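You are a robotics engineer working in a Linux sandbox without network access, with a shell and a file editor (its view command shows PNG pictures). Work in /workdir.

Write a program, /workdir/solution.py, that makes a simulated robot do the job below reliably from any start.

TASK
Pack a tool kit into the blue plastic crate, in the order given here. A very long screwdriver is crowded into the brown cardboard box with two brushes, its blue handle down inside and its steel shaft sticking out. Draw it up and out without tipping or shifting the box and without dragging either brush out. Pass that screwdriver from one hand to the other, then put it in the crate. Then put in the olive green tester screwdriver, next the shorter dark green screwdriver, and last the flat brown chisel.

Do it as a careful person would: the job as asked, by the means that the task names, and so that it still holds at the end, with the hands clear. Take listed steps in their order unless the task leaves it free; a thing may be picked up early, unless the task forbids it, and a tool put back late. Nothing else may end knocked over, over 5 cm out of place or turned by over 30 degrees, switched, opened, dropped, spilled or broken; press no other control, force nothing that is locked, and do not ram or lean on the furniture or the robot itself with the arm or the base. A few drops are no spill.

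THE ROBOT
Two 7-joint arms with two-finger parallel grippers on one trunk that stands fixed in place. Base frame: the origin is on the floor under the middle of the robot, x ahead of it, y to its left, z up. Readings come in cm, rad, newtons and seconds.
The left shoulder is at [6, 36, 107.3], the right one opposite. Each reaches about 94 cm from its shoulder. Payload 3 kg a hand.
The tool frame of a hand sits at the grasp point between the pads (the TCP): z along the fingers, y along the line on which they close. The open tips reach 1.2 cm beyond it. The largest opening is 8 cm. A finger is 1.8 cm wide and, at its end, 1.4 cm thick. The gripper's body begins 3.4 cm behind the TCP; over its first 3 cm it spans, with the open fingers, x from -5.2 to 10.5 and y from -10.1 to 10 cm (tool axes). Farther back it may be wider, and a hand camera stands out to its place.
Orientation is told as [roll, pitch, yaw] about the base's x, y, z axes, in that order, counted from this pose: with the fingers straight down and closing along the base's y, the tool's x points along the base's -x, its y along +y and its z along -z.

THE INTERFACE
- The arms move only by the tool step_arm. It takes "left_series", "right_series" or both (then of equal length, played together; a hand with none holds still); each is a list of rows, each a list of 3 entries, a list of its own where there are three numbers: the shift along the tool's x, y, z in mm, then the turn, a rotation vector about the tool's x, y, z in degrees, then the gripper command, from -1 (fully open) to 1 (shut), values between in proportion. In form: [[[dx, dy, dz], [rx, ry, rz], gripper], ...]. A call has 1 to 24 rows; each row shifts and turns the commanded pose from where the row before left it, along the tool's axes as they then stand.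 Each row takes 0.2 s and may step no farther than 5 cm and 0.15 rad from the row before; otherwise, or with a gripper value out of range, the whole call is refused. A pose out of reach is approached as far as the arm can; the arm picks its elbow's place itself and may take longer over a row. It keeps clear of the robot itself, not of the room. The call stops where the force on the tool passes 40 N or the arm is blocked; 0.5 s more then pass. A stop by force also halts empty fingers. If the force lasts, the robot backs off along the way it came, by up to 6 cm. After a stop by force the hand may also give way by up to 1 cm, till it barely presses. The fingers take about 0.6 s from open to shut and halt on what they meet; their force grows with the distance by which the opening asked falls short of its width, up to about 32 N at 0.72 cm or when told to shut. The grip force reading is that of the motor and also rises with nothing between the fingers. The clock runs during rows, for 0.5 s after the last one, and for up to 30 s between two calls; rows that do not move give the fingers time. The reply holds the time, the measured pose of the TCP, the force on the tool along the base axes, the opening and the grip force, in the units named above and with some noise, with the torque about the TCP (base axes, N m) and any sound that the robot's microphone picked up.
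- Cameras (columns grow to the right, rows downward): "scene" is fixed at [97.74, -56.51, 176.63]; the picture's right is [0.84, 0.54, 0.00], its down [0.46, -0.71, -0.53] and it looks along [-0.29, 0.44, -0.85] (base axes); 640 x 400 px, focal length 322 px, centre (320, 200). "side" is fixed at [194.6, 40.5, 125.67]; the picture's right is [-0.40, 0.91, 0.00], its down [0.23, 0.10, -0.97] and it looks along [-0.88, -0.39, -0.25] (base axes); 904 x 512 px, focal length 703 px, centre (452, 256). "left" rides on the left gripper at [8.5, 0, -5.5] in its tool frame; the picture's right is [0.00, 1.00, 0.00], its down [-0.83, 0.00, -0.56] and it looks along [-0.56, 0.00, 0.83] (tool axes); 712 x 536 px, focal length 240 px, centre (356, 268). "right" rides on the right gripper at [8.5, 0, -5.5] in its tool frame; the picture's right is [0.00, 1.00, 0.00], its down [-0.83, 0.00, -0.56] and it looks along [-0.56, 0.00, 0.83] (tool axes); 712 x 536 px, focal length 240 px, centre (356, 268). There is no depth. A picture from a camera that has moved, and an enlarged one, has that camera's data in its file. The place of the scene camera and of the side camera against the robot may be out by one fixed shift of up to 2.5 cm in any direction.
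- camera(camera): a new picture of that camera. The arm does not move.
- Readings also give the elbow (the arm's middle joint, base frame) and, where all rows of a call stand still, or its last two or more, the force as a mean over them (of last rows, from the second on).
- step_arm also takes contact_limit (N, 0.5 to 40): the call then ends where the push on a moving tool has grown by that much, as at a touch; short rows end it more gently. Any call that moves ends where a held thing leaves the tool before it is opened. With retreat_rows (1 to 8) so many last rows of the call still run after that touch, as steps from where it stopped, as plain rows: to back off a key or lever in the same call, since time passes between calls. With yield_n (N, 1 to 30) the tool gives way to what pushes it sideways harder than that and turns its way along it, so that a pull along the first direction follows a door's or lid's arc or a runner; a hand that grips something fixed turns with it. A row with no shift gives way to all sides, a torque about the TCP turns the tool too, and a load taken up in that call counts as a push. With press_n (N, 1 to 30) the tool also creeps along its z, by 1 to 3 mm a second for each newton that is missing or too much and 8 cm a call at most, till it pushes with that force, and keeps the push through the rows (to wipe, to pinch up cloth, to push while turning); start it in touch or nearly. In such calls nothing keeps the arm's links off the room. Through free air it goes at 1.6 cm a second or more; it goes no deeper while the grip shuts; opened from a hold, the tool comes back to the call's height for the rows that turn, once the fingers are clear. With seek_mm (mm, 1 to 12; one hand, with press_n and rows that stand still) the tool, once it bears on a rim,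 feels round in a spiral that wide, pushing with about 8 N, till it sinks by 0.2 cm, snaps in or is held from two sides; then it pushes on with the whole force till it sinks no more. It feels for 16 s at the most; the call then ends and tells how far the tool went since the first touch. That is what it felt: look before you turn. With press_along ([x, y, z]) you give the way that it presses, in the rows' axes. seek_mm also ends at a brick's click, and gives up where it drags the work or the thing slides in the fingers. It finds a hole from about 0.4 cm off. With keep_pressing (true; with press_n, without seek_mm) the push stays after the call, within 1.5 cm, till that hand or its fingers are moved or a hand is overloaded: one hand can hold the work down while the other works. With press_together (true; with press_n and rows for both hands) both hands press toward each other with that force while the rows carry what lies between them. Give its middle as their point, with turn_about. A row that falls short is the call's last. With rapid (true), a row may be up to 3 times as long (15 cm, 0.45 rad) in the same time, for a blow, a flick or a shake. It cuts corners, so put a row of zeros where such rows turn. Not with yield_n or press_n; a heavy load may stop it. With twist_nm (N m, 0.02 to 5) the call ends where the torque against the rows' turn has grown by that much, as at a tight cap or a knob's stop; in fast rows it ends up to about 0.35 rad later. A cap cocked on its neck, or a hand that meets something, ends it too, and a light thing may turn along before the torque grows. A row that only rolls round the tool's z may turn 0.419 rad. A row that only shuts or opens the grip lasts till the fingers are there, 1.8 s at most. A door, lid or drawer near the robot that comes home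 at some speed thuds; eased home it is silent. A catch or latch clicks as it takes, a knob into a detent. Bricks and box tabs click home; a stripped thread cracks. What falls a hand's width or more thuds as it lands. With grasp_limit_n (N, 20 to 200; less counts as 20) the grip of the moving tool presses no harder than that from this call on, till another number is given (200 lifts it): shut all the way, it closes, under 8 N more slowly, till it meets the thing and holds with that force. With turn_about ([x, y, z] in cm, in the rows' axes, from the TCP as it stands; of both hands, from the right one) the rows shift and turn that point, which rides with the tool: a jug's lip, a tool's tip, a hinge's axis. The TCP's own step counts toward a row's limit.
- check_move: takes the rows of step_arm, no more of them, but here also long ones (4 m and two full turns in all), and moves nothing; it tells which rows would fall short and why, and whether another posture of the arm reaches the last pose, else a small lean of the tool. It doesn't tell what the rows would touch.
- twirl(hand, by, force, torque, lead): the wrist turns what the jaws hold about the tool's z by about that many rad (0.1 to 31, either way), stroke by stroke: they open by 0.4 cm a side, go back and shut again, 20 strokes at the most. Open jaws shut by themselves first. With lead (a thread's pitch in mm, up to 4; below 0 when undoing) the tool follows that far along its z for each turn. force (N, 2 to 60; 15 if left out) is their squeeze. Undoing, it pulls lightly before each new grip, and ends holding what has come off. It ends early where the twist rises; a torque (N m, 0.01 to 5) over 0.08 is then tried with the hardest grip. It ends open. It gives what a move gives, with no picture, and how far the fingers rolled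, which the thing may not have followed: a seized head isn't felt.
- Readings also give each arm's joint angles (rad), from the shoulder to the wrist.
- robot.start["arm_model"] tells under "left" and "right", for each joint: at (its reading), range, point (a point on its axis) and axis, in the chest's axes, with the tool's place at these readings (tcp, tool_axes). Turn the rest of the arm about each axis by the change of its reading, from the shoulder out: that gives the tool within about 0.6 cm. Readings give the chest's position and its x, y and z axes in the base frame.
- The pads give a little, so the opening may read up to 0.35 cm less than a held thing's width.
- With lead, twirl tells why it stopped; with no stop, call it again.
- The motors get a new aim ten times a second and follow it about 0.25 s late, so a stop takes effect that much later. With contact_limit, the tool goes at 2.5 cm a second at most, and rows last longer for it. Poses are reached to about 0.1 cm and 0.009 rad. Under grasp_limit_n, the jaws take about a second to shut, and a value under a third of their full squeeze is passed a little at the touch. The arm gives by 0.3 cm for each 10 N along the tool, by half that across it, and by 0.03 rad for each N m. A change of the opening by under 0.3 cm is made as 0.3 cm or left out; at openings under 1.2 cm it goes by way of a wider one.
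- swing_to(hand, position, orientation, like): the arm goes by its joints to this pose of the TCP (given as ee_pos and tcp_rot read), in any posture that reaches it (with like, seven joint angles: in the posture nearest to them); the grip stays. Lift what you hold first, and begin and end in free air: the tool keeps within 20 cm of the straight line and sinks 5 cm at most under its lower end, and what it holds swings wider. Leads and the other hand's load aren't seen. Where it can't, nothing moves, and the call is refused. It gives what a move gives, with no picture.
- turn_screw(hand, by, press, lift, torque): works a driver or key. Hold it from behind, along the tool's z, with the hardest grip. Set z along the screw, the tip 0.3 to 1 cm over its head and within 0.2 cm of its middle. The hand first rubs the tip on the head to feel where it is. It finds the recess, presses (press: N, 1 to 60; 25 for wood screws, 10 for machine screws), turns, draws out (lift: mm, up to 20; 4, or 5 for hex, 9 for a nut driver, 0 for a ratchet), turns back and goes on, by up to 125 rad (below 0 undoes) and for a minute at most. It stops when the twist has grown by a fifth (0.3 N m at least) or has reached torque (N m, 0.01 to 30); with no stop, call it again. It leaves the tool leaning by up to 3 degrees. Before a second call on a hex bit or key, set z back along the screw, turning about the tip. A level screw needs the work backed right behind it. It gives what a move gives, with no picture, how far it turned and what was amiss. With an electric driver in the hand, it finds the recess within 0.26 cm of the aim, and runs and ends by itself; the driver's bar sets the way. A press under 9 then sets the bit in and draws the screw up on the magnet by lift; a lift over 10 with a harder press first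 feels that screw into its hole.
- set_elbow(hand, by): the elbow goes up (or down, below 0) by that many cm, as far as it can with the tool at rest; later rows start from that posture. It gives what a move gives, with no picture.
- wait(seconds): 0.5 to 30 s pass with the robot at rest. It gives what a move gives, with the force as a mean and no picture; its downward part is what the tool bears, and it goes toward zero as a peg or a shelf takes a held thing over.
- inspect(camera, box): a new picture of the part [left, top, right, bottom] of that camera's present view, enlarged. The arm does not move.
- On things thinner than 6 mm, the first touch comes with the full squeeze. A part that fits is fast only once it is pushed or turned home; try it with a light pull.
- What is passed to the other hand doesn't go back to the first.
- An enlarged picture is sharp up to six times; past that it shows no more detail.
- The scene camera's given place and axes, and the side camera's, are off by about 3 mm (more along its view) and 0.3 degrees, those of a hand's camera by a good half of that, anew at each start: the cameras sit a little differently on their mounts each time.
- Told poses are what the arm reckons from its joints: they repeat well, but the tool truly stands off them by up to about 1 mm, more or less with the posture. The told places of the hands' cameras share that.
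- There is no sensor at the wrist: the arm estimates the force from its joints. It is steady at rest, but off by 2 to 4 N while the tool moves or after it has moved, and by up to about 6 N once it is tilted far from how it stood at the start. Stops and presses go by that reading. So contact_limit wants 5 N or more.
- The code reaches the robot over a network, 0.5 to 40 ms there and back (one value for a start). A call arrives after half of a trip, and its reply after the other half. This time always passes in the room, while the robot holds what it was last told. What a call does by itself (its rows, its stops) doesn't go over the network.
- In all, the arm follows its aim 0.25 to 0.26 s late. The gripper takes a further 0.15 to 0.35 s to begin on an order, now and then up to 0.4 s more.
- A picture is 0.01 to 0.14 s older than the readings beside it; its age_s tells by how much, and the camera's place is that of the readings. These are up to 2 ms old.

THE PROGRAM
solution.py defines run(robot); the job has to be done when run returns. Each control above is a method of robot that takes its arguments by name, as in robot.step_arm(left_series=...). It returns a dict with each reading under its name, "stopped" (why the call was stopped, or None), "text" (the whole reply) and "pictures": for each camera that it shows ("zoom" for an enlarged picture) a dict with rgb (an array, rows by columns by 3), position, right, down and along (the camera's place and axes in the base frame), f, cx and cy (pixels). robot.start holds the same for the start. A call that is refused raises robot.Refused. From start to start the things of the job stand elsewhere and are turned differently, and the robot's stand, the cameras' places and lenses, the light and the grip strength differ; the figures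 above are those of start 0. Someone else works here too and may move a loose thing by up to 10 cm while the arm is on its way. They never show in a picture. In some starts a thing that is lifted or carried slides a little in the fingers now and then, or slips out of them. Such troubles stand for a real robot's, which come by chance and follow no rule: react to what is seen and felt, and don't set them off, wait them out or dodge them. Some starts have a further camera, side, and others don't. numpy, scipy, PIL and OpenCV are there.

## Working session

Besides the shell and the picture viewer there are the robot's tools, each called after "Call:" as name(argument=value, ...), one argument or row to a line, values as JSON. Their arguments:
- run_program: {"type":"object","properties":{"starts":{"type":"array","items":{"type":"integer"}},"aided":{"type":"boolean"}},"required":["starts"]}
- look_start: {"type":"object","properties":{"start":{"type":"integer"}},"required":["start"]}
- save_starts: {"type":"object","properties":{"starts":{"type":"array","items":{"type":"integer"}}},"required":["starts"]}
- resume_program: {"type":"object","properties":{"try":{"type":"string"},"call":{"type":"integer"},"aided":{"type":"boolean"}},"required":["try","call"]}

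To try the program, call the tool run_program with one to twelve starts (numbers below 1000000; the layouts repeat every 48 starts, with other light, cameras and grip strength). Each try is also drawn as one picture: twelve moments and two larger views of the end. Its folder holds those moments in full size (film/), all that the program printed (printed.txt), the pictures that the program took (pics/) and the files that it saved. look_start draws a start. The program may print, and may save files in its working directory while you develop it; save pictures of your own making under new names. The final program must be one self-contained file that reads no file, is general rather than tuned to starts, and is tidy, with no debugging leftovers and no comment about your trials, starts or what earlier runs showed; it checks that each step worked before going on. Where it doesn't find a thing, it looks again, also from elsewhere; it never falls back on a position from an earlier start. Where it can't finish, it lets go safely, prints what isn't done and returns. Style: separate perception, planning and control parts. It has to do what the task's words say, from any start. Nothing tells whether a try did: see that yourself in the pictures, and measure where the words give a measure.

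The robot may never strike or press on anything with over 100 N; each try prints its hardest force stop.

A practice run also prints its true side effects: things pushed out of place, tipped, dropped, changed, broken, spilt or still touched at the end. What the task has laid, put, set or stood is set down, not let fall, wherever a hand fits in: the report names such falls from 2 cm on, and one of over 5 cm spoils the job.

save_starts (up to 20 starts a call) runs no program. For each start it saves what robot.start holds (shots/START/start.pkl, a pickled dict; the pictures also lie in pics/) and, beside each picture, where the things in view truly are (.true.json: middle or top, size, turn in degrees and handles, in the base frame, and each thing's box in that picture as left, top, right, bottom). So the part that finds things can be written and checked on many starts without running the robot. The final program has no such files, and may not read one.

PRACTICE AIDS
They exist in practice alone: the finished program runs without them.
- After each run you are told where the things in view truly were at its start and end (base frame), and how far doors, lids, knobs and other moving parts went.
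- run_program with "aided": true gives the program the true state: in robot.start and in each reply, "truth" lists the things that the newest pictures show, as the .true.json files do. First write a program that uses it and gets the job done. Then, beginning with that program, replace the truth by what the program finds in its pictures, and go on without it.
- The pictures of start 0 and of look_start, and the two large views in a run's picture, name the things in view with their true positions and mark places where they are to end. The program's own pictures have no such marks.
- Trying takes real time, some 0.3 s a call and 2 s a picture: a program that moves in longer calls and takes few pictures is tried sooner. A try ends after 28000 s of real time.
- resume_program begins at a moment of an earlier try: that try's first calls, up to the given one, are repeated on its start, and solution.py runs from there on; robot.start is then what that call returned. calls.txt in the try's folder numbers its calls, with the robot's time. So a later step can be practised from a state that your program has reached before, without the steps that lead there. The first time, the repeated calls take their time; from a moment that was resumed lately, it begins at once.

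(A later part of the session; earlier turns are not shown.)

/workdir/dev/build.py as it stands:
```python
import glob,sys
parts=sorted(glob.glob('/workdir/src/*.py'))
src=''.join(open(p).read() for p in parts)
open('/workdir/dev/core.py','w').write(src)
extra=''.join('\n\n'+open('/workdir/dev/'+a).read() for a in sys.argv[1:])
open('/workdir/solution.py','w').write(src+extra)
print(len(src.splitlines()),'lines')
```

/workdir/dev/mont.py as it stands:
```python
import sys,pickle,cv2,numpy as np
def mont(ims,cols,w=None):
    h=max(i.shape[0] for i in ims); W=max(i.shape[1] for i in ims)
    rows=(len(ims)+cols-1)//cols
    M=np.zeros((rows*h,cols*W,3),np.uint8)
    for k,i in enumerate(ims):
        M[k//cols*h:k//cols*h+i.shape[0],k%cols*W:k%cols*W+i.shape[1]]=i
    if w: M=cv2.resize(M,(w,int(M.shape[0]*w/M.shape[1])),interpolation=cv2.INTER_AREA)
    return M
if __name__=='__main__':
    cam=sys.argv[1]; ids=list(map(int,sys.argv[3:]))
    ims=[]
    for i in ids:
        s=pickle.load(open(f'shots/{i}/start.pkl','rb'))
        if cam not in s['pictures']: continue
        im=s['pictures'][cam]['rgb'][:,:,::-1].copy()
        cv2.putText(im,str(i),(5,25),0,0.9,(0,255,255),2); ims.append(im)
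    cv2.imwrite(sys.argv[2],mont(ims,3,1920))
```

View /workdir/runs/010_start14/film.png

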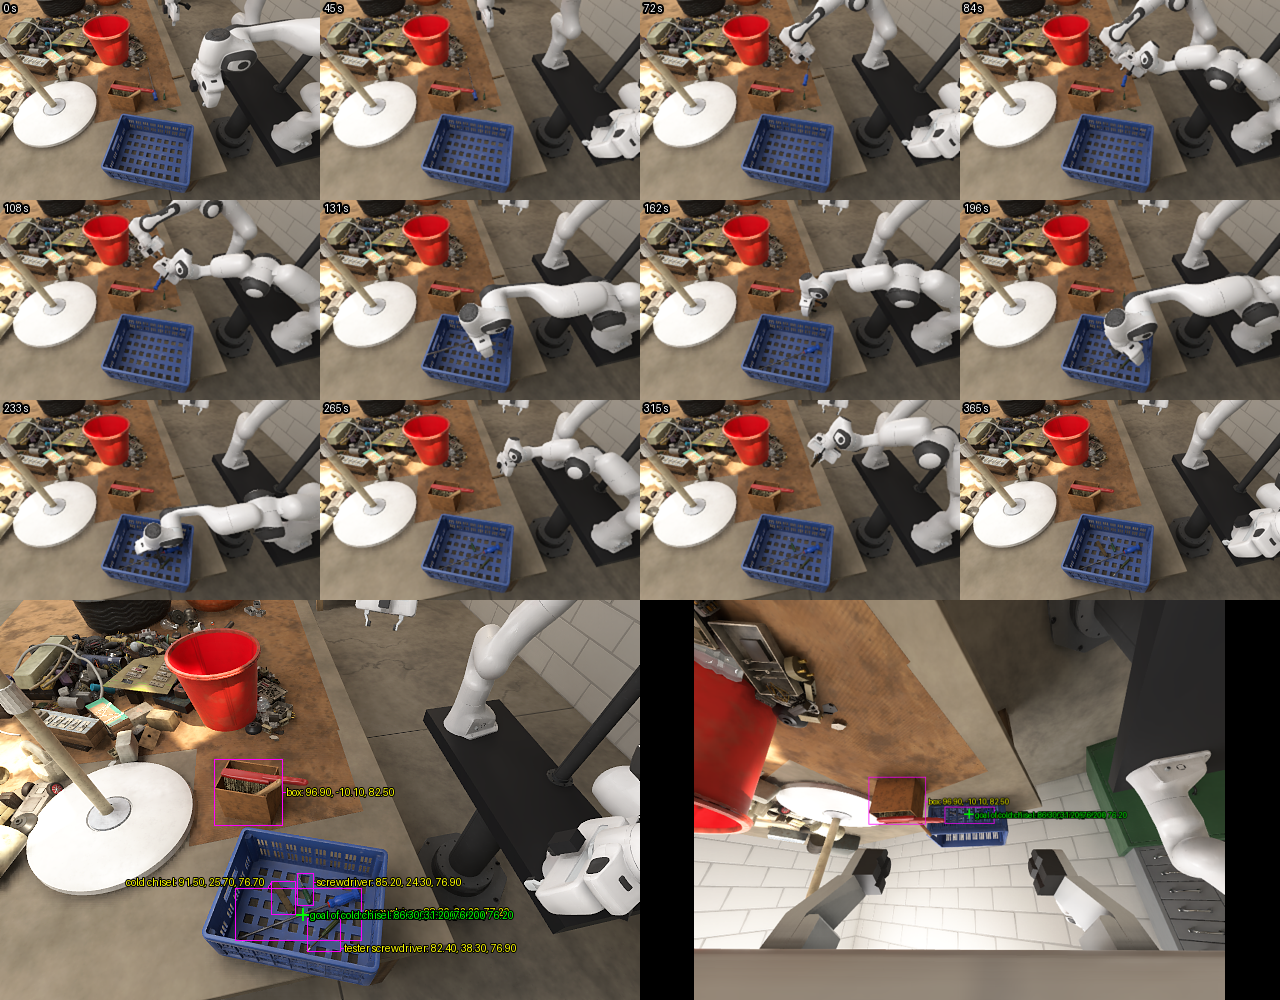

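```bash
cd /workdir && grep -v "camera {\|inspect {" runs/010_start14/printed.txt | cut -c1-175 | sed -n 11,110p; grep -h "held\|Setback" runs/010_start1[14]/printed.txt | cut -c1-200; ls runs/010_start14
```

```text
  room level 74.84 crate [86.2  31.09] 157.7 box (array([ 96.  , -10.25]), 154) 20745 9s
  sight long screwdriver [ 76.76 -25.86  75.84] -90 s0.69 v0.74 | [ 76.88 -25.42  75.84] -90 s0.65 v1.00 | [76.68  1.37 75.84] 90 s0.30 v0.98 true ([76.7, -25.6, 76.1], -90.0,
  sight tester screwdriver [69.9   0.95 75.55] -34 s0.67 v1.00 | [69.98  1.33 75.55] -36 s0.64 v1.00 | [65.5   4.51 75.55] 145 s0.33 v1.00 true ([69.9, 1.2, 75.7], -34.0, 0) 0
  sight short screwdriver [ 69.85 -11.83  75.6 ] -102 s0.70 v1.00 | [ 69.7  -12.16  75.6 ] -102 s0.63 v1.00 | [70.93 -7.37 75.6 ] 74 s0.37 v1.00 true ([69.7, -11.9, 75.8], -10
  sight chisel [ 54.85 -27.21  75.39] 7 s0.63 v1.00 | [ 76.16 -26.83  75.39] 89 s0.16 v1.00 | [83.82 25.92 76.59] 158 s0.00 v1.00 true ([54.9, -27.2, 75.5], -173.0, 1) 5.8s
== fetch long screwdriver
  plan take the long screwdriver [25.6   0.72  0.26  0.   60.48 -9.68 16.09 -1.33 -0.43  0.9   0.71] cost 2.6 1.7s
  route left 1 0.0s
    #18 t45 l 18r [44.09, 46.07, 115.88] [ 0.  -0.5 -1. ] w 8.01 F [2.3, -1.0, 1.2]  
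  route right 1 0.0s
    #19 t50 r 21r [76.84, -35.92, 86.99] [-0.   -0.26  1.57] w 3.22 F [-0.5, -0.1, 1.2]  
  sight long screwdriver [ 76.76 -23.54  75.84] -90 s0.60 v1.00 | [ 76.76 -23.7   75.84] -90 s0.59 v1.00 | [76.35  2.07 75.84] 92 s0.19 v0.91 true ([76.7, -25.6, 76.1], -90.0,
== fetch long screwdriver
  plan take the long screwdriver [ 24.28   0.17   0.08  -0.    59.79 -20.05  14.05  -1.52  -0.61   0.9    0.7 ] cost 2.2 1.9s
  route right 1 0.0s
    #21 t55 r 3r [76.66, -30.38, 87.15] [ 0.   -0.08  1.56] w 3.22 F [-0.7, -0.1, 0.7]  
  sight long screwdriver [ 76.75 -23.88  75.84] -90 s0.63 v1.00 | [ 76.75 -23.84  75.84] -90 s0.63 v1.00 | [77.11  4.63 75.84] 89 s0.33 v0.87 true ([76.7, -25.6, 76.1], -90.0,
    #23 t56 r 2r [76.73, -30.41, 85.17] [ 0.   -0.08  1.56] w 3.22 F [-1.1, 0.5, 2.1]  
    #24 t60 r 17r c [76.73, -29.79, 77.07] [-0.   -0.08  1.56] w 3.22 F [-0.8, -0.9, 1.0]  
    #25 t62 r 12r c [76.8, -29.85, 76.36] [ 0.   -0.08  1.56] w 3.22 F [-0.5, -1.9, 0.8] stopped in row 10 (right hand): the force on the tool changed by as much as was asked;
    #26 t63 r 2r [76.8, -29.82, 76.37] [ 0.   -0.08  1.56] w 3.22 F [-0.4, -1.8, 0.6]  
    #27 t64 r 1r [76.79, -29.82, 76.45] [ 0.   -0.08  1.56] w 0.62 F [-0.7, -0.9, 0.2]  
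    #28 t66 r 7r c [76.79, -29.85, 79.95] [ 0.   -0.08  1.56] w 0.62 F [0.3, -0.1, -1.5]  
== hand_over
  plan pass the long screwdriver [ 67.82 -20.58  13.22  -2.1   -0.86   0.66   0.64] cost 1.7 1.2s
  route right 1 0.0s
    #29 t72 r 22r [61.48, -32.31, 88.58] [ 0.86 -0.04  1.01] w 0.62 F [-1.1, 1.1, -0.1]  
  route left 1 0.0s
    #30 t75 l 13r [52.31, 13.03, 106.39] [ 0.46 -0.3  -1.59] w 4.21 F [1.7, 0.6, 0.2]  
    #31 t78 l 13r [60.53, -19.87, 96.66] [ 0.67  0.16 -1.98] w 4.21 F [2.0, -1.4, 2.7]  
  held long screwdriver expected [ 64.06 -27.01  88.24] seen [ 63.59 -26.69  87.75] -119 s0.00 v0.78 turn 1.7 true ([62.8, -28.2, 87.8], -113.0, 54) 0.1s
    #34 t84 l 22r c [66.97, -21.57, 88.7] [ 0.67  0.15 -1.98] w 4.21 F [-0.3, 0.1, 3.2] stopped in row 22 (left hand): the force on the tool changed by as much as was asked; t
    #35 t85 l 1r c [67.19, -21.58, 88.46] [ 0.67  0.15 -1.98] w 4.21 F [-1.4, -1.4, 4.7]  
    #36 t87 l 1r [67.3, -21.45, 88.34] [ 0.67  0.15 -1.98] w 0.0 F [-3.6, 1.0, 2.2]  
Setback: the left hand did not get hold of the long screwdriver.
== recover
    #37 t87 l 1r [67.3, -21.45, 88.34] [ 0.67  0.15 -1.98] w 0.0 F [-3.6, 1.0, 2.2]  
    #38 t91 l 17r c [62.49, -20.29, 94.46] [ 0.68  0.15 -1.98] w 0.0 F [-0.1, 0.2, -0.1]  
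== hand_over
  plan pass the long screwdriver [ 70.92 -17.6   10.48  -2.19  -0.78   0.57   0.53] cost 1.8 1.2s
  route right 1 0.0s
    #39 t94 r 4r [63.5, -28.63, 86.03] [ 0.78 -0.04  0.92] w 0.6 F [-1.7, -0.3, -0.1]  
  route left 1 0.0s
    #40 t95 l 4r [64.33, -16.83, 94.68] [ 0.58  0.17 -2.09] w 4.13 F [0.4, 0.5, 1.1]  
  held long screwdriver expected [ 66.6  -23.62  85.61] seen [ 65.46 -24.71  85.3 ] -123 s0.60 v0.66 turn 3.2 true ([65.6, -24.9, 85.5], -123.0, 68) 0.1s
    #43 t101 l 23r c [70.29, -18.49, 85.48] [ 0.58  0.16 -2.09] w 4.13 F [0.0, 0.0, 1.4]  
    #44 t102 l 1r [70.3, -18.5, 85.56] [ 0.58  0.15 -2.08] w 0.65 F [-0.4, 0.5, 2.9]  
    #45 t103 r 1r [63.54, -28.63, 86.02] [ 0.78 -0.04  0.92] w 4.11 F [-0.9, -0.7, 0.4]  
    #46 t108 r 22r c [69.49, -33.54, 93.77] [ 0.78 -0.04  0.92] w 4.11 F [-2.5, -0.5, 1.8]  
  held long screwdriver expected [ 66.61 -23.65  85.54] seen [ 66.65 -23.57  85.56] -127 s0.42 v0.80 turn 2.1 true ([65.6, -24.9, 85.7], -127.0, 75) 0.1s
== stow
  plan lay the long screwdriver in the crate [ 5.36  2.22 -2.6  -0.06 -0.02 -0.2 ] cost 0.3 0.5s
  route right 1 0.0s
    #49 t112 r 14r [44.0, -45.84, 116.04] [-0.01 -0.5   1.  ] w 8.01 F [-1.6, -1.8, 1.4]  
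  route left 5 0.4s
    #50 t115 l 11r [70.22, -18.47, 105.42] [ 0.58  0.16 -2.09] w 0.62 F [0.8, -0.2, -1.6]  
    #51 t121 l 24r [69.02, -0.25, 105.29] [ 0.1  -0.21 -1.01] w 0.62 F [0.7, -0.9, -1.1]  
    #52 t124 l 13r [68.32, 8.96, 105.27] [-0.1  -0.04 -0.42] w 0.62 F [0.6, -0.1, -2.0]  
    #53 t127 l 13r [67.64, 18.05, 105.26] [-0.06  0.21  0.14] w 0.62 F [0.4, -0.2, -0.4]  
    #54 t128 l 6r [67.66, 18.07, 96.2] [-0.06  0.21  0.14] w 0.62 F [0.9, 0.2, -0.6]  
    #55 t131 l 10r [80.38, 31.07, 96.28] [-0.06  0.21  0.14] w 0.62 F [-0.2, -0.9, -0.7]  
  held long screwdriver expected [86.63 32.03 96.19] seen [86.1  31.96 96.31] 9 s0.20 v0.93 turn 2.4 true ([88.1, 32.3, 97.3], 9.0, 114) 0.1s
    #58 t139 l 24r c [80.39, 31.1, 78.88] [-0.06  0.22  0.14] w 0.62 F [1.5, 0.3, 4.4]  
    #59 t142 l 13r c [80.4, 31.06, 77.66] [-0.06  0.2   0.13] w 0.62 F [-1.1, -1.5, 2.5] stopped in row 12 (left hand): the force on the tool changed by as much as was asked; 
    #60 t142 l 2r [80.42, 31.05, 77.78] [-0.06  0.2   0.13] w 0.62 F [1.0, -0.1, -0.2]  
    #61 t144 l 1r [80.43, 31.05, 77.79] [-0.06  0.19  0.13] w 2.21 F [0.2, -1.2, 0.9]  
    #62 t152 l 24r c [80.44, 31.15, 96.26] [-0.06  0.21  0.13] w 2.21 F [0.9, -1.1, 0.4]  
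  sight long screwdriver [87.86 32.02 77.3 ] 8 s0.41 v0.98 true ([88.3, 32.2, 77.2], 8.0, 112) 0.1s
The long screwdriver is in the crate.
== fetch tester screwdriver
  plan take the tester screwdriver [ 3.74 -0.78  0.17 -0.01  8.45 -2.61 -2.35  0.19 -0.02 -0.08] cost 0.6 1.0s
  route left 2 0.0s
    #64 t156 l 12r [69.65, 1.02, 96.19] [ 0.    0.16 -0.6 ] w 3.93 F [-0.4, -0.1, 1.0]  
    #65 t157 l 4r [69.61, 1.16, 87.41] [ 0.    0.17 -0.6 ] w 3.93 F [-0.9, 0.2, 0.9]  
  sight tester screwdriver [69.79  1.06 75.8 ] -34 s0.65 v1.00 | [69.8   1.06 75.8 ] -34 s0.63 v1.00 | [65.35  4.21 75.8 ] 143 s0.27 v1.00 true ([69.9, 1.2, 75.7], -34.0, 0) 0
    #67 t158 l 2r [69.27, 1.45, 85.35] [ 0.    0.17 -0.59] w 3.93 F [0.5, -1.3, 1.9]  
    #68 t162 l 17r c [67.98, 2.32, 77.36] [ 0.    0.17 -0.6 ] w 3.93 F [0.6, 0.4, 0.5]  
    #69 t165 l 12r c [68.07, 2.29, 76.35] [ 0.    0.17 -0.59] w 3.93 F [1.0, 0.8, 1.4] stopped in row 10 (left hand): the force on the tool changed by as much as was asked; th
    #70 t166 l 2r [68.1, 2.3, 76.47] [ 0.    0.17 -0.59] w 3.93 F [0.0, -0.8, 0.8]  
    #71 t167 l 1r [68.1, 2.31, 76.48] [ 0.    0.17 -0.59] w 1.3 F [0.0, -0.7, 0.8]  
    #72 t169 l 7r c [68.06, 2.29, 79.98] [ 0.    0.17 -0.59] w 1.3 F [1.5, -0.5, 1.6]  
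== stow
  plan lay the tester screwdriver in the crate [ 7.44 -3.35 -2.2   0.09 -0.08 -2.33] cost 0.3 0.4s
  route left 2 0.0s
    #73 t172 l 9r [68.14, 2.28, 96.28] [ 0.    0.17 -0.59] w 1.3 F [1.9, -0.9, 1.9]  
    #74 t176 l 20r [80.7, 36.94, 96.3] [0.1  0.09 0.56] w 1.22 F [1.5, -1.5, 0.3]  
  held tester screwdriver expected [82.54 38.15 95.74] seen [82.86 38.39 95.27] 32 s0.19 v0.59 turn 5.0 true ([82.5, 38.2, 95.2], 32.0, 20) 0.1s
    #77 t184 l 24r c [80.49, 37.04, 78.62] [0.1  0.09 0.57] w 1.22 F [1.5, -0.2, 3.1]  
    #78 t186 l 11r c [80.66, 37.0, 78.01] [0.09 0.08 0.57] w 1.22 F [0.8, -2.2, 2.6] stopped in row 10 (left hand): the force on the tool changed by as much as was asked; the 
    #79 t187 l 2r [80.53, 37.02, 78.13] [0.09 0.08 0.57] w 1.22 F [0.5, -1.7, 0.4]  
    #80 t188 l 1r [80.53, 37.02, 78.13] [0.09 0.08 0.57] w 2.91 F [0.4, -1.6, 0.6]  
    #81 t196 l 24r c [80.69, 37.12, 96.32] [0.1  0.09 0.57] w 2.91 F [0.4, -1.7, -0.6]  
  sight tester screwdriver [82.43 38.04 76.93] 32 s0.64 v1.00 | [82.46 38.05 76.93] 32 s0.63 v1.00 | [77.91 35.04 76.93] -145 s0.37 v1.00 true ([82.4, 38.3, 76.9], 33.0, 23) 0
The tester screwdriver is in the crate.
== fetch short screwdriver
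  plan take the short screwdriver [ 2.57 -0.36  0.05 -0.   -1.19  4.17  1.18  0.18 -0.16 -2.33] cost 1.1 0.9s
  route left 3 0.5s
    #83 t201 l 15r [75.43, 13.65, 96.39] [-0.    0.07 -0.62] w 4.0 F [0.3, 0.6, 0.5]  
    #84 t204 l 15r [70.33, -9.87, 96.36] [-0.    0.04 -1.78] w 4.0 F [0.6, -1.6, 1.3]  
    #85 t206 l 5r [70.21, -9.9, 87.35] [ 0.    0.05 -1.78] w 4.0 F [-0.3, -1.0, 2.5]  
  held long screwdriver expected [74.53 -9.55 87.29] seen [74.37 -8.79 86.7 ] 28 s0.64 v0.31 turn 3.6 true ([74.0, -9.0, 86.6], 28.0, 51) 0.1s
  held long screwdriver expected [74.53 -9.77 87.23] seen [74.51 -9.76 87.26] 26 s0.67 v0.74 turn 1.0 true ([74.4, -9.7, 87.4], 26.0, 54) 0.1s
  held long screwdriver expected [61.18 29.4  96.17] seen [61.07 29.36 96.01] 24 s0.39 v0.89 turn 0.7 true ([61.1, 29.4, 96.3], 24.0, 94) 0.1s
  held tester screwdriver expected [66.01 25.55 95.93] seen [66.   25.46 95.3 ] 44 s0.63 v0.60 turn 3.7 true ([65.8, 25.4, 95.9], 44.0, 7) 0.1s
    #85 t219 l 16r [56.87, 13.01, 96.15] [ 0.01  0.03 -0.93] w 0.0 F [-0.7, -0.7, 0.0] stopped in row 14 (left hand): the held thing left the tool; the commanded pose is now the measured one ['heard: 
Setback: a move was stopped: stopped in row 14 (left hand): the held thing left the tool; the commanded pose is now the measured one.
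  held short screwdriver expected [54.75 33.35 96.17] seen [54.67 33.39 95.43] 54 s0.80 v0.48 turn 3.4 true ([54.6, 33.2, 96.1], 53.0, 119) 0.0s
Setback: the fingers closed to 0.0 cm, not on the chisel.
    #134 t340 l 13r [57.82, 3.86, 100.46] [-0.01  0.02 -0.36] w 0.0 F [-0.8, -1.7, 0.3] stopped in row 12 (left hand): the held thing left the tool; the commanded pose is now the measured one ['heard:
Setback: a move was stopped: stopped in row 12 (left hand): the held thing left the tool; the commanded pose is now the measured one.
  held chisel expected [60.56 34.88 95.76] seen [60.14 33.52 95.64] 72 s0.55 v0.54 turn 2.7 true ([60.9, 35.8, 95.3], 72.0, 12) 0.0s
  held long screwdriver expected [ 64.06 -27.01  88.24] seen [ 63.59 -26.69  87.75] -119 s0.00 v0.78 turn 1.7 true ([62.8, -28.2, 87.8], -113.0, 54) 0.1s
Setback: the left hand did not get hold of the long screwdriver.
  held long screwdriver expected [ 66.6  -23.62  85.61] seen [ 65.46 -24.71  85.3 ] -123 s0.60 v0.66 turn 3.2 true ([65.6, -24.9, 85.5], -123.0, 68) 0.1s
  held long screwdriver expected [ 66.61 -23.65  85.54] seen [ 66.65 -23.57  85.56] -127 s0.42 v0.80 turn 2.1 true ([65.6, -24.9, 85.7], -127.0, 75) 0.1s
  held long screwdriver expected [86.63 32.03 96.19] seen [86.1  31.96 96.31] 9 s0.20 v0.93 turn 2.4 true ([88.1, 32.3, 97.3], 9.0, 114) 0.1s
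  held tester screwdriver expected [82.54 38.15 95.74] seen [82.86 38.39 95.27] 32 s0.19 v0.59 turn 5.0 true ([82.5, 38.2, 95.2], 32.0, 20) 0.1s
  held short screwdriver expected [84.78 24.49 96.36] seen [84.82 24.31 96.4 ] -77 s0.29 v0.54 turn 0.7 true ([84.8, 24.4, 96.4], -77.0, 12) 0.1s
    #111 t264 l 7r c [52.73, -27.74, 78.75] [-0.   -0.23  0.11] w 0.0 F [1.6, -0.5, 0.7] stopped in row 5 (left hand): the held thing left the tool; the commanded pose is now the measured one 
Setback: the chisel slipped out of the left hand.
  held chisel expected [91.37 25.6  95.65] seen [91.49 25.42 95.43] -64 s0.43 v0.68 turn 1.8 true ([91.4, 25.6, 95.6], 115.0, 9) 0.0s
calls.txt
film
film.png
pics
printed.txt
rec.pkl
solution.py
```

```bash
cd /workdir
grep -v "camera {\|inspect {" runs/010_start11/printed.txt | cut -c1-330 | sed -n '/fetch short/,$p' | grep -v "route\|plan" | cut -c1-260 | head -22; echo; grep -v "camera {\|inspect {" runs/010_start11/printed.txt | sed -n '/fetch chisel/,$p' | grep -v "route" | cut -c1-230 | head -48;  echo; grep -v "camera {\|inspect {" runs/010_start14/printed.txt | sed -n '/fetch chisel/,$p' | grep -v "route" | cut -c1-230 | head -32; ls runs/010_start14/pics | grep png | tr '\n' ' '
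```

```text
== fetch short screwdriver
    #73 t192 l 22r [60.86, 8.25, 96.61] [-0.2  -0.08 -0.98] w 4.09 F [-2.5, 0.9, 0.6]  
    #74 t196 l 22r [57.5, -7.38, 96.61] [-0.    0.03 -2.72] w 4.09 F [0.3, 0.8, -0.8]  
    #75 t198 l 5r [57.56, -7.4, 87.42] [ 0.    0.03 -2.72] w 4.09 F [-0.3, 0.2, -0.5]  
  sight short screwdriver [59.88 -5.98 75.82] 25 s0.72 v1.00 | [59.88 -5.99 75.82] 25 s0.72 v1.00 | [55.63 -7.92 75.82] -156 s0.32 v1.00 true ([59.9, -5.9, 75.8], 25.0, 0) 0.1s
    #77 t199 l 2r [57.64, -7.04, 85.37] [ 0.    0.03 -2.71] w 4.09 F [-0.6, -0.6, 1.6]  
    #78 t203 l 17r c [57.88, -6.92, 77.21] [ 0.    0.03 -2.71] w 4.09 F [-0.5, 1.3, 2.7]  
    #79 t206 l 12r c [57.89, -7.07, 76.3] [-0.    0.03 -2.71] w 4.09 F [0.6, 0.0, 1.3] stopped in row 11 (left hand): the force on the tool changed by as much as was asked; the commanded pose now l 
    #80 t207 l 2r [57.86, -6.97, 76.38] [-0.    0.03 -2.71] w 4.09 F [-0.2, 1.1, 0.3]  
    #81 t208 l 1r [57.86, -6.97, 76.37] [-0.    0.03 -2.71] w 1.4 F [-0.1, 1.3, 0.3]  
    #82 t210 l 7r c [57.79, -6.96, 79.84] [-0.    0.03 -2.71] w 1.4 F [-1.1, -0.8, 0.9]  
== stow
    #83 t212 l 9r [57.84, -7.03, 96.23] [-0.    0.03 -2.71] w 1.4 F [0.8, 1.2, -1.3]  
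    #84 t216 l 15r [57.27, 3.43, 96.21] [ 0.    0.02 -1.79] w 1.4 F [0.4, -2.1, -0.7]  
    #85 t219 l 16r [56.87, 13.01, 96.15] [ 0.01  0.03 -0.93] w 0.0 F [-0.7, -0.7, 0.0] stopped in row 14 (left hand): the held thing left the tool; the commanded pose is now the measured one ['heard: thud']
Setback: a move was stopped: stopped in row 14 (left hand): the held thing left the tool; the commanded pose is now the measured one.
== recover
== fetch short screwdriver
    #86 t223 l 16r [56.86, 13.32, 100.39] [-0.2   0.11  0.19] w 7.97 F [0.1, 0.9, -0.3]  
    #87 t227 l 16r [56.93, 13.52, 104.55] [-0.    0.47  1.34] w 7.97 F [0.0, 0.1, -1.5]  
  sight short screwdriver [56.06  6.62 75.83] -47 s0.73 v1.00 | [52.92 10.04 75.83] 131 s0.37 v1.00 true ([55.9, 6.8, 75.7], -47.0, 113) 0.1s
    #89 t232 l 19r [57.27, 8.37, 104.49] [0.03 0.19 0.15] w 4.46 F [0.6, -0.3, 0.7]  

== fetch chisel
  plan take the chisel [ 6.91 -0.63  0.66 -0.01 -2.35 -4.18  2.29 -0.1  -0.23 -3.44] cost 3.2 1.0s
    #110 t288 l 21r [54.41, -26.58, 96.42] [-0.    0.66  1.43] w 4.71 F [-0.4, 1.3, -1.3]  
    #111 t290 l 5r [54.31, -26.56, 85.36] [0.   0.67 1.43] w 4.71 F [0.3, 0.6, 0.3]  
  sight chisel [ 53.07 -34.87  75.6 ] 82 s0.61 v1.00 | [ 53.07 -34.87  75.6 ] 82 s0.61 v1.00 | [ 49.22 -28.05  75.6 ] 171 s0.19 v1.00 true ([53.0, -34.7, 75.5], 82.0, 1) 0.7s
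    #113 t292 l 2r [53.99, -27.6, 83.67] [0.   0.66 1.43] w 4.71 F [0.5, 1.3, -1.0]  
    #114 t296 l 17r c [53.42, -33.1, 77.43] [0.   0.66 1.43] w 4.71 F [-1.0, -0.1, 1.1]  
    #115 t298 l 12r c [53.42, -33.09, 76.55] [0.   0.66 1.43] w 4.71 F [0.6, 1.6, 1.3] stopped in row 10 (left hand): the force on the tool changed by as much as was asked; the commanded pose now l 
    #116 t299 l 2r [53.4, -33.09, 76.67] [0.   0.66 1.43] w 4.71 F [-0.5, 0.0, -0.4]  
    #117 t300 l 1r [53.4, -33.09, 76.66] [0.   0.66 1.43] w 0.0 F [-0.6, -0.5, -0.1]  
    #118 t302 l 1r [53.39, -33.09, 76.66] [0.   0.66 1.43] w 4.77 F [-0.5, -0.4, -0.4]  
Setback: the fingers closed to 0.0 cm, not on the chisel.
== recover
    #119 t302 l 1r [53.4, -33.09, 76.66] [0.   0.66 1.43] w 4.77 F [-0.4, -0.4, -0.3]  
    #120 t306 l 16r c [54.1, -28.2, 82.93] [0.   0.66 1.43] w 4.77 F [-0.8, 0.4, -3.5]  
== fetch chisel
  plan take the chisel [ 7.19  0.74  0.32  0.08 -6.92 -0.7  -0.91 -0.14 -0.07  0.9 ] cost 4.1 0.9s
    #121 t311 l 19r [53.84, -28.76, 84.97] [-0.49  0.01 -0.1 ] w 4.77 F [1.2, 0.6, -0.3]  
    #122 t316 l 19r [53.59, -29.33, 87.01] [ 0.   -0.32 -1.64] w 4.77 F [-0.5, 0.5, 1.0]  
  sight chisel [ 54.79 -26.42  75.6 ] 84 s0.58 v1.00 | [ 49.39 -21.42  75.6 ] 176 s0.32 v1.00 | [ 54.13 -36.5   75.6 ] 89 s0.24 v1.00 true ([54.9, -26.3, 75.5], 83.0, 1) 0.7s
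== fetch chisel
  plan take the chisel [ 6.38  0.68  0.19 -0.    0.25 -5.07  1.22 -0.07 -0.17 -0.69] cost 1.1 0.9s
    #124 t318 l 4r [55.1, -23.11, 87.25] [ 0.   -0.19 -1.68] w 4.77 F [-1.6, -0.2, -1.0]  
  sight chisel [ 54.88 -26.13  75.6 ] 83 s0.58 v1.00 | [ 54.89 -26.13  75.6 ] 83 s0.58 v1.00 | [ 49.52 -13.48  75.6 ] 174 s0.32 v1.00 true ([54.9, -26.3, 75.5], 83.0, 1) 0.6s
    #126 t320 l 2r [55.26, -23.25, 85.38] [ 0.   -0.19 -1.69] w 4.77 F [-1.7, 2.0, 1.0]  
    #127 t324 l 17r c [55.11, -24.69, 77.32] [ 0.   -0.19 -1.7 ] w 4.77 F [-0.7, -0.8, 0.3]  
    #128 t327 l 12r c [55.19, -24.83, 76.44] [ 0.   -0.19 -1.7 ] w 4.77 F [-0.8, -0.3, 1.2] stopped in row 11 (left hand): the force on the tool changed by as much as was asked; the commanded pose now l 
    #129 t328 l 2r [55.11, -24.84, 76.53] [ 0.   -0.19 -1.7 ] w 4.77 F [-0.8, -0.2, 2.1]  
    #130 t329 l 1r [55.12, -24.83, 76.52] [ 0.   -0.19 -1.7 ] w 2.08 F [-0.7, 2.8, 1.2]  
    #131 t331 l 7r c [55.06, -24.79, 80.06] [ 0.   -0.19 -1.7 ] w 2.08 F [2.1, 0.7, -2.4]  
== stow
  plan lay the chisel in the crate [ 0.53 -4.77  1.18 -0.11 -0.04 -2.08] cost 0.8 0.5s
    #132 t334 l 11r [55.13, -24.77, 100.47] [ 0.   -0.19 -1.7 ] w 2.08 F [-0.9, -0.5, -3.7]  
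    #133 t338 l 13r [56.61, -10.11, 100.47] [-0.07 -0.07 -1.02] w 2.08 F [0.5, -0.8, -1.8]  
    #134 t340 l 13r [57.82, 3.86, 100.46] [-0.01  0.02 -0.36] w 0.0 F [-0.8, -1.7, 0.3] stopped in row 12 (left hand): the held thing left the tool; the commanded pose is now the measured one ['heard: thud']
Setback: a move was stopped: stopped in row 12 (left hand): the held thing left the tool; the commanded pose is now the measured one.
== recover
== fetch chisel
  plan look at the bench [ 62.01   5.83 103.77   0.64   0.6 ] cost -0.0 0.1s
    #135 t345 l 18r [62.03, 5.86, 103.77] [-0.    0.6   0.64] w 7.97 F [-0.7, -0.5, 1.3]  
  sight chisel [58.7   2.26 75.64] 156 s0.54 v1.00 | [73.05 26.24 76.84] 172 s0.00 v0.80 | [50.32 29.53 76.84] 172 s0.00 v0.88 true ([58.6, 2.5, 75.5], 156.0, 1) 1.8s
  plan take the chisel [ 3.17 -0.83  0.02 -0.    1.97 -3.43 -1.69  0.23 -0.1  -3.59] cost 1.8 1.0s
    #137 t351 l 14r [61.63, 4.77, 103.76] [-0.4   0.22 -0.46] w 4.77 F [0.5, 1.3, 0.6]  
    #138 t354 l 14r [61.16, 3.69, 103.79] [-0.25 -0.16 -1.45] w 4.77 F [-1.1, 0.9, 0.0]  
    #139 t357 l 14r [60.71, 2.64, 103.74] [ 0.01 -0.14 -2.52] w 4.77 F [-0.3, 0.9, -0.5]  
    #140 t361 l 14r [60.24, 1.6, 103.83] [0.   0.02 2.71] w 4.77 F [1.8, -0.8, -0.5]  
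    #141 t362 l 7r [60.25, 1.47, 87.37] [0.   0.02 2.71] w 4.77 F [-1.0, 1.3, 0.6]  
  sight chisel [59.43  2.   75.64] 155 s0.55 v1.00 | [59.43  2.01 75.64] 155 s0.55 v1.00 | [56.96 -3.3  75.64] 88 s0.28 v1.00 true ([58.6, 2.5, 75.5], 156.0, 1) 0.7s

== fetch chisel
  plan take the chisel [ 3.   -0.01 -0.22  0.    2.05  2.02  1.09 -0.09  0.3  -3.3 ] cost 2.8 0.9s
    #103 t251 l 23r [50.56, -27.88, 96.26] [ 0.01 -0.22  0.13] w 4.71 F [3.3, -0.3, 1.5]  
    #104 t252 l 5r [50.33, -27.85, 87.21] [ 0.   -0.22  0.13] w 4.71 F [0.5, -0.5, 2.1]  
  sight chisel [ 54.79 -27.46  75.59] 6 s0.46 v1.00 | [ 54.8  -27.46  75.59] 6 s0.46 v1.00 | [ 46.28 -37.69  75.59] 89 s0.30 v1.00 true ([54.9, -27.2, 75.5], -173.0, 1) 0.7s
    #106 t254 l 2r [50.67, -27.9, 85.33] [-0.   -0.22  0.12] w 4.71 F [2.1, 0.1, 0.5]  
    #107 t258 l 17r c [52.7, -27.69, 77.18] [ 0.   -0.22  0.11] w 4.71 F [-0.4, -0.3, 0.8]  
    #108 t260 l 11r c [52.65, -27.73, 76.43] [-0.   -0.23  0.11] w 4.71 F [0.5, 0.1, 2.1] stopped in row 9 (left hand): the force on the tool changed by as much as was asked; the commanded pose now li 
    #109 t261 l 2r [52.65, -27.72, 76.52] [-0.   -0.23  0.11] w 4.71 F [0.8, -1.4, 1.0]  
    #110 t263 l 1r [52.64, -27.71, 76.52] [-0.   -0.23  0.11] w 2.11 F [0.7, -0.3, 1.1]  
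    #111 t264 l 7r c [52.73, -27.74, 78.75] [-0.   -0.23  0.11] w 0.0 F [1.6, -0.5, 0.7] stopped in row 5 (left hand): the held thing left the tool; the commanded pose is now the measured one 
    #112 t265 l 3r c [52.59, -27.68, 80.02] [-0.   -0.23  0.11] w 0.0 F [0.9, 0.0, 1.1]  
Setback: the chisel slipped out of the left hand.
== recover
    #113 t266 l 1r [52.59, -27.67, 80.0] [-0.   -0.23  0.11] w 0.0 F [0.7, 0.1, 1.2]  
    #114 t270 l 17r c [50.8, -27.9, 87.79] [-0.   -0.23  0.11] w 0.0 F [1.9, -0.3, -0.3]  
== fetch chisel
    #115 t273 l 14r [47.43, 9.08, 101.86] [-0.08 -0.31 -0.43] w 7.98 F [0.2, -1.5, 1.9]  
    #116 t277 l 15r [43.96, 46.0, 116.22] [-0.   -0.5  -0.99] w 7.98 F [0.8, 0.5, 0.1]  
  plan look at the bench [ 53.68 -23.71 103.79   1.83   0.59] cost -0.0 0.1s
    #117 t282 r 21r [53.67, -23.8, 103.8] [-0.    0.59  1.82] w 8.01 F [-0.3, -1.7, 1.6]  
  sight chisel [ 55.12 -27.72  75.61] 7 s0.62 v1.00 | [78.19 -4.66 75.61] 50 s0.16 v0.98 | [ 58.57 -42.71  75.61] 97 s0.12 v1.00 true ([55.0, -27.5, 75.5], -173.0, 1) 1.6s
  plan take the chisel [ 3.96  0.22 -0.55  0.01 -5.74  3.33  2.34  0.16  0.06  0.52] cost 2.5 0.9s
    #119 t289 r 21r [44.12, -46.08, 116.03] [-0.   -0.5   1.01] w 8.01 F [-2.2, -1.6, 0.6]  
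    #120 t292 l 15r [46.03, 8.67, 101.0] [ 0.44  0.02 -2.  ] w 4.78 F [1.6, 0.3, 0.7]  
    #121 t296 l 15r [48.27, -28.57, 86.08] [ 0.    0.55 -3.01] w 4.78 F [-0.3, 0.8, 1.3]  
  sight chisel [ 54.99 -27.42  75.61] 7 s0.64 v1.00 | [ 55.   -27.41  75.61] 7 s0.64 v1.00 | [ 50.29 -28.02  75.61] 8 s0.29 v1.00 true ([55.0, -27.5, 75.5], -173.0, 1) 0.5s
    #123 t297 l 2r [49.15, -28.12, 84.41] [ 0.    0.55 -3.01] w 4.78 F [1.4, -1.7, 0.1]  
    #124 t301 l 17r c [53.79, -27.46, 77.37] [-0.    0.54 -3.02] w 4.78 F [1.4, -1.3, 1.0]  
    #125 t304 l 11r c [53.85, -27.62, 76.52] [ 0.    0.55 -3.01] w 4.78 F [0.7, -2.5, 0.4] stopped in row 10 (left hand): the force on the tool changed by as much as was asked; the commanded pose now l 
    #126 t305 l 2r [53.88, -27.63, 76.65] [ 0.    0.55 -3.01] w 4.78 F [-0.2, 0.1, 1.4]  
    #127 t306 l 1r [53.83, -27.59, 76.6] [ 0.    0.55 -3.01] w 2.13 F [1.0, 0.7, 1.6]  
000_left.png 000_right.png 000_scene.png 000_side.png 002_left.png 003_right.png 005_left.png 006_right.png 008_left.png 009_right.png 012_left.png 013_right.png 015_left.png 016_right.png 017_zoom.png 019_zoom.png 023_right.png 026_right.png 039_right.png 040_zoom.png 050_right.png 051_zoom.png 058_left.png 059_zoom.png 070_left.png 071_zoom.png 079_left.png 082_left.png 093_left.png 094_zoom.png 102_left.png 106_left.png 117_left.png 118_zoom.png 125_left.png 129_left.png 144_zoom.png 148_left.png 166_left.png 167_zoom.png 174_left.png 
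```

```bash
cd /workdir && cat > dev/show.py <<'E'
import sys,cv2
sys.path.insert(0,'/workdir/dev')
from mont import mont
run=sys.argv[1]; ims=[]
for n in sys.argv[2:]:
    im=cv2.imread(f'/workdir/runs/{run}/{n}.png' if '/' in n else f'/workdir/runs/{run}/pics/{n}.png'); cv2.putText(im,n,(5,25),0,0.8,(0,255,255),2); ims.append(im)
cv2.imwrite('/workdir/dev/m1.png',mont(ims,min(3,len(ims)),min(1700,712*len(ims))))
E
python3 dev/show.py 010_start14 026_right 039_right 040_zoom 058_left 059_zoom 070_left 071_zoom 093_left 094_zoom
```

```text
(no output)
```

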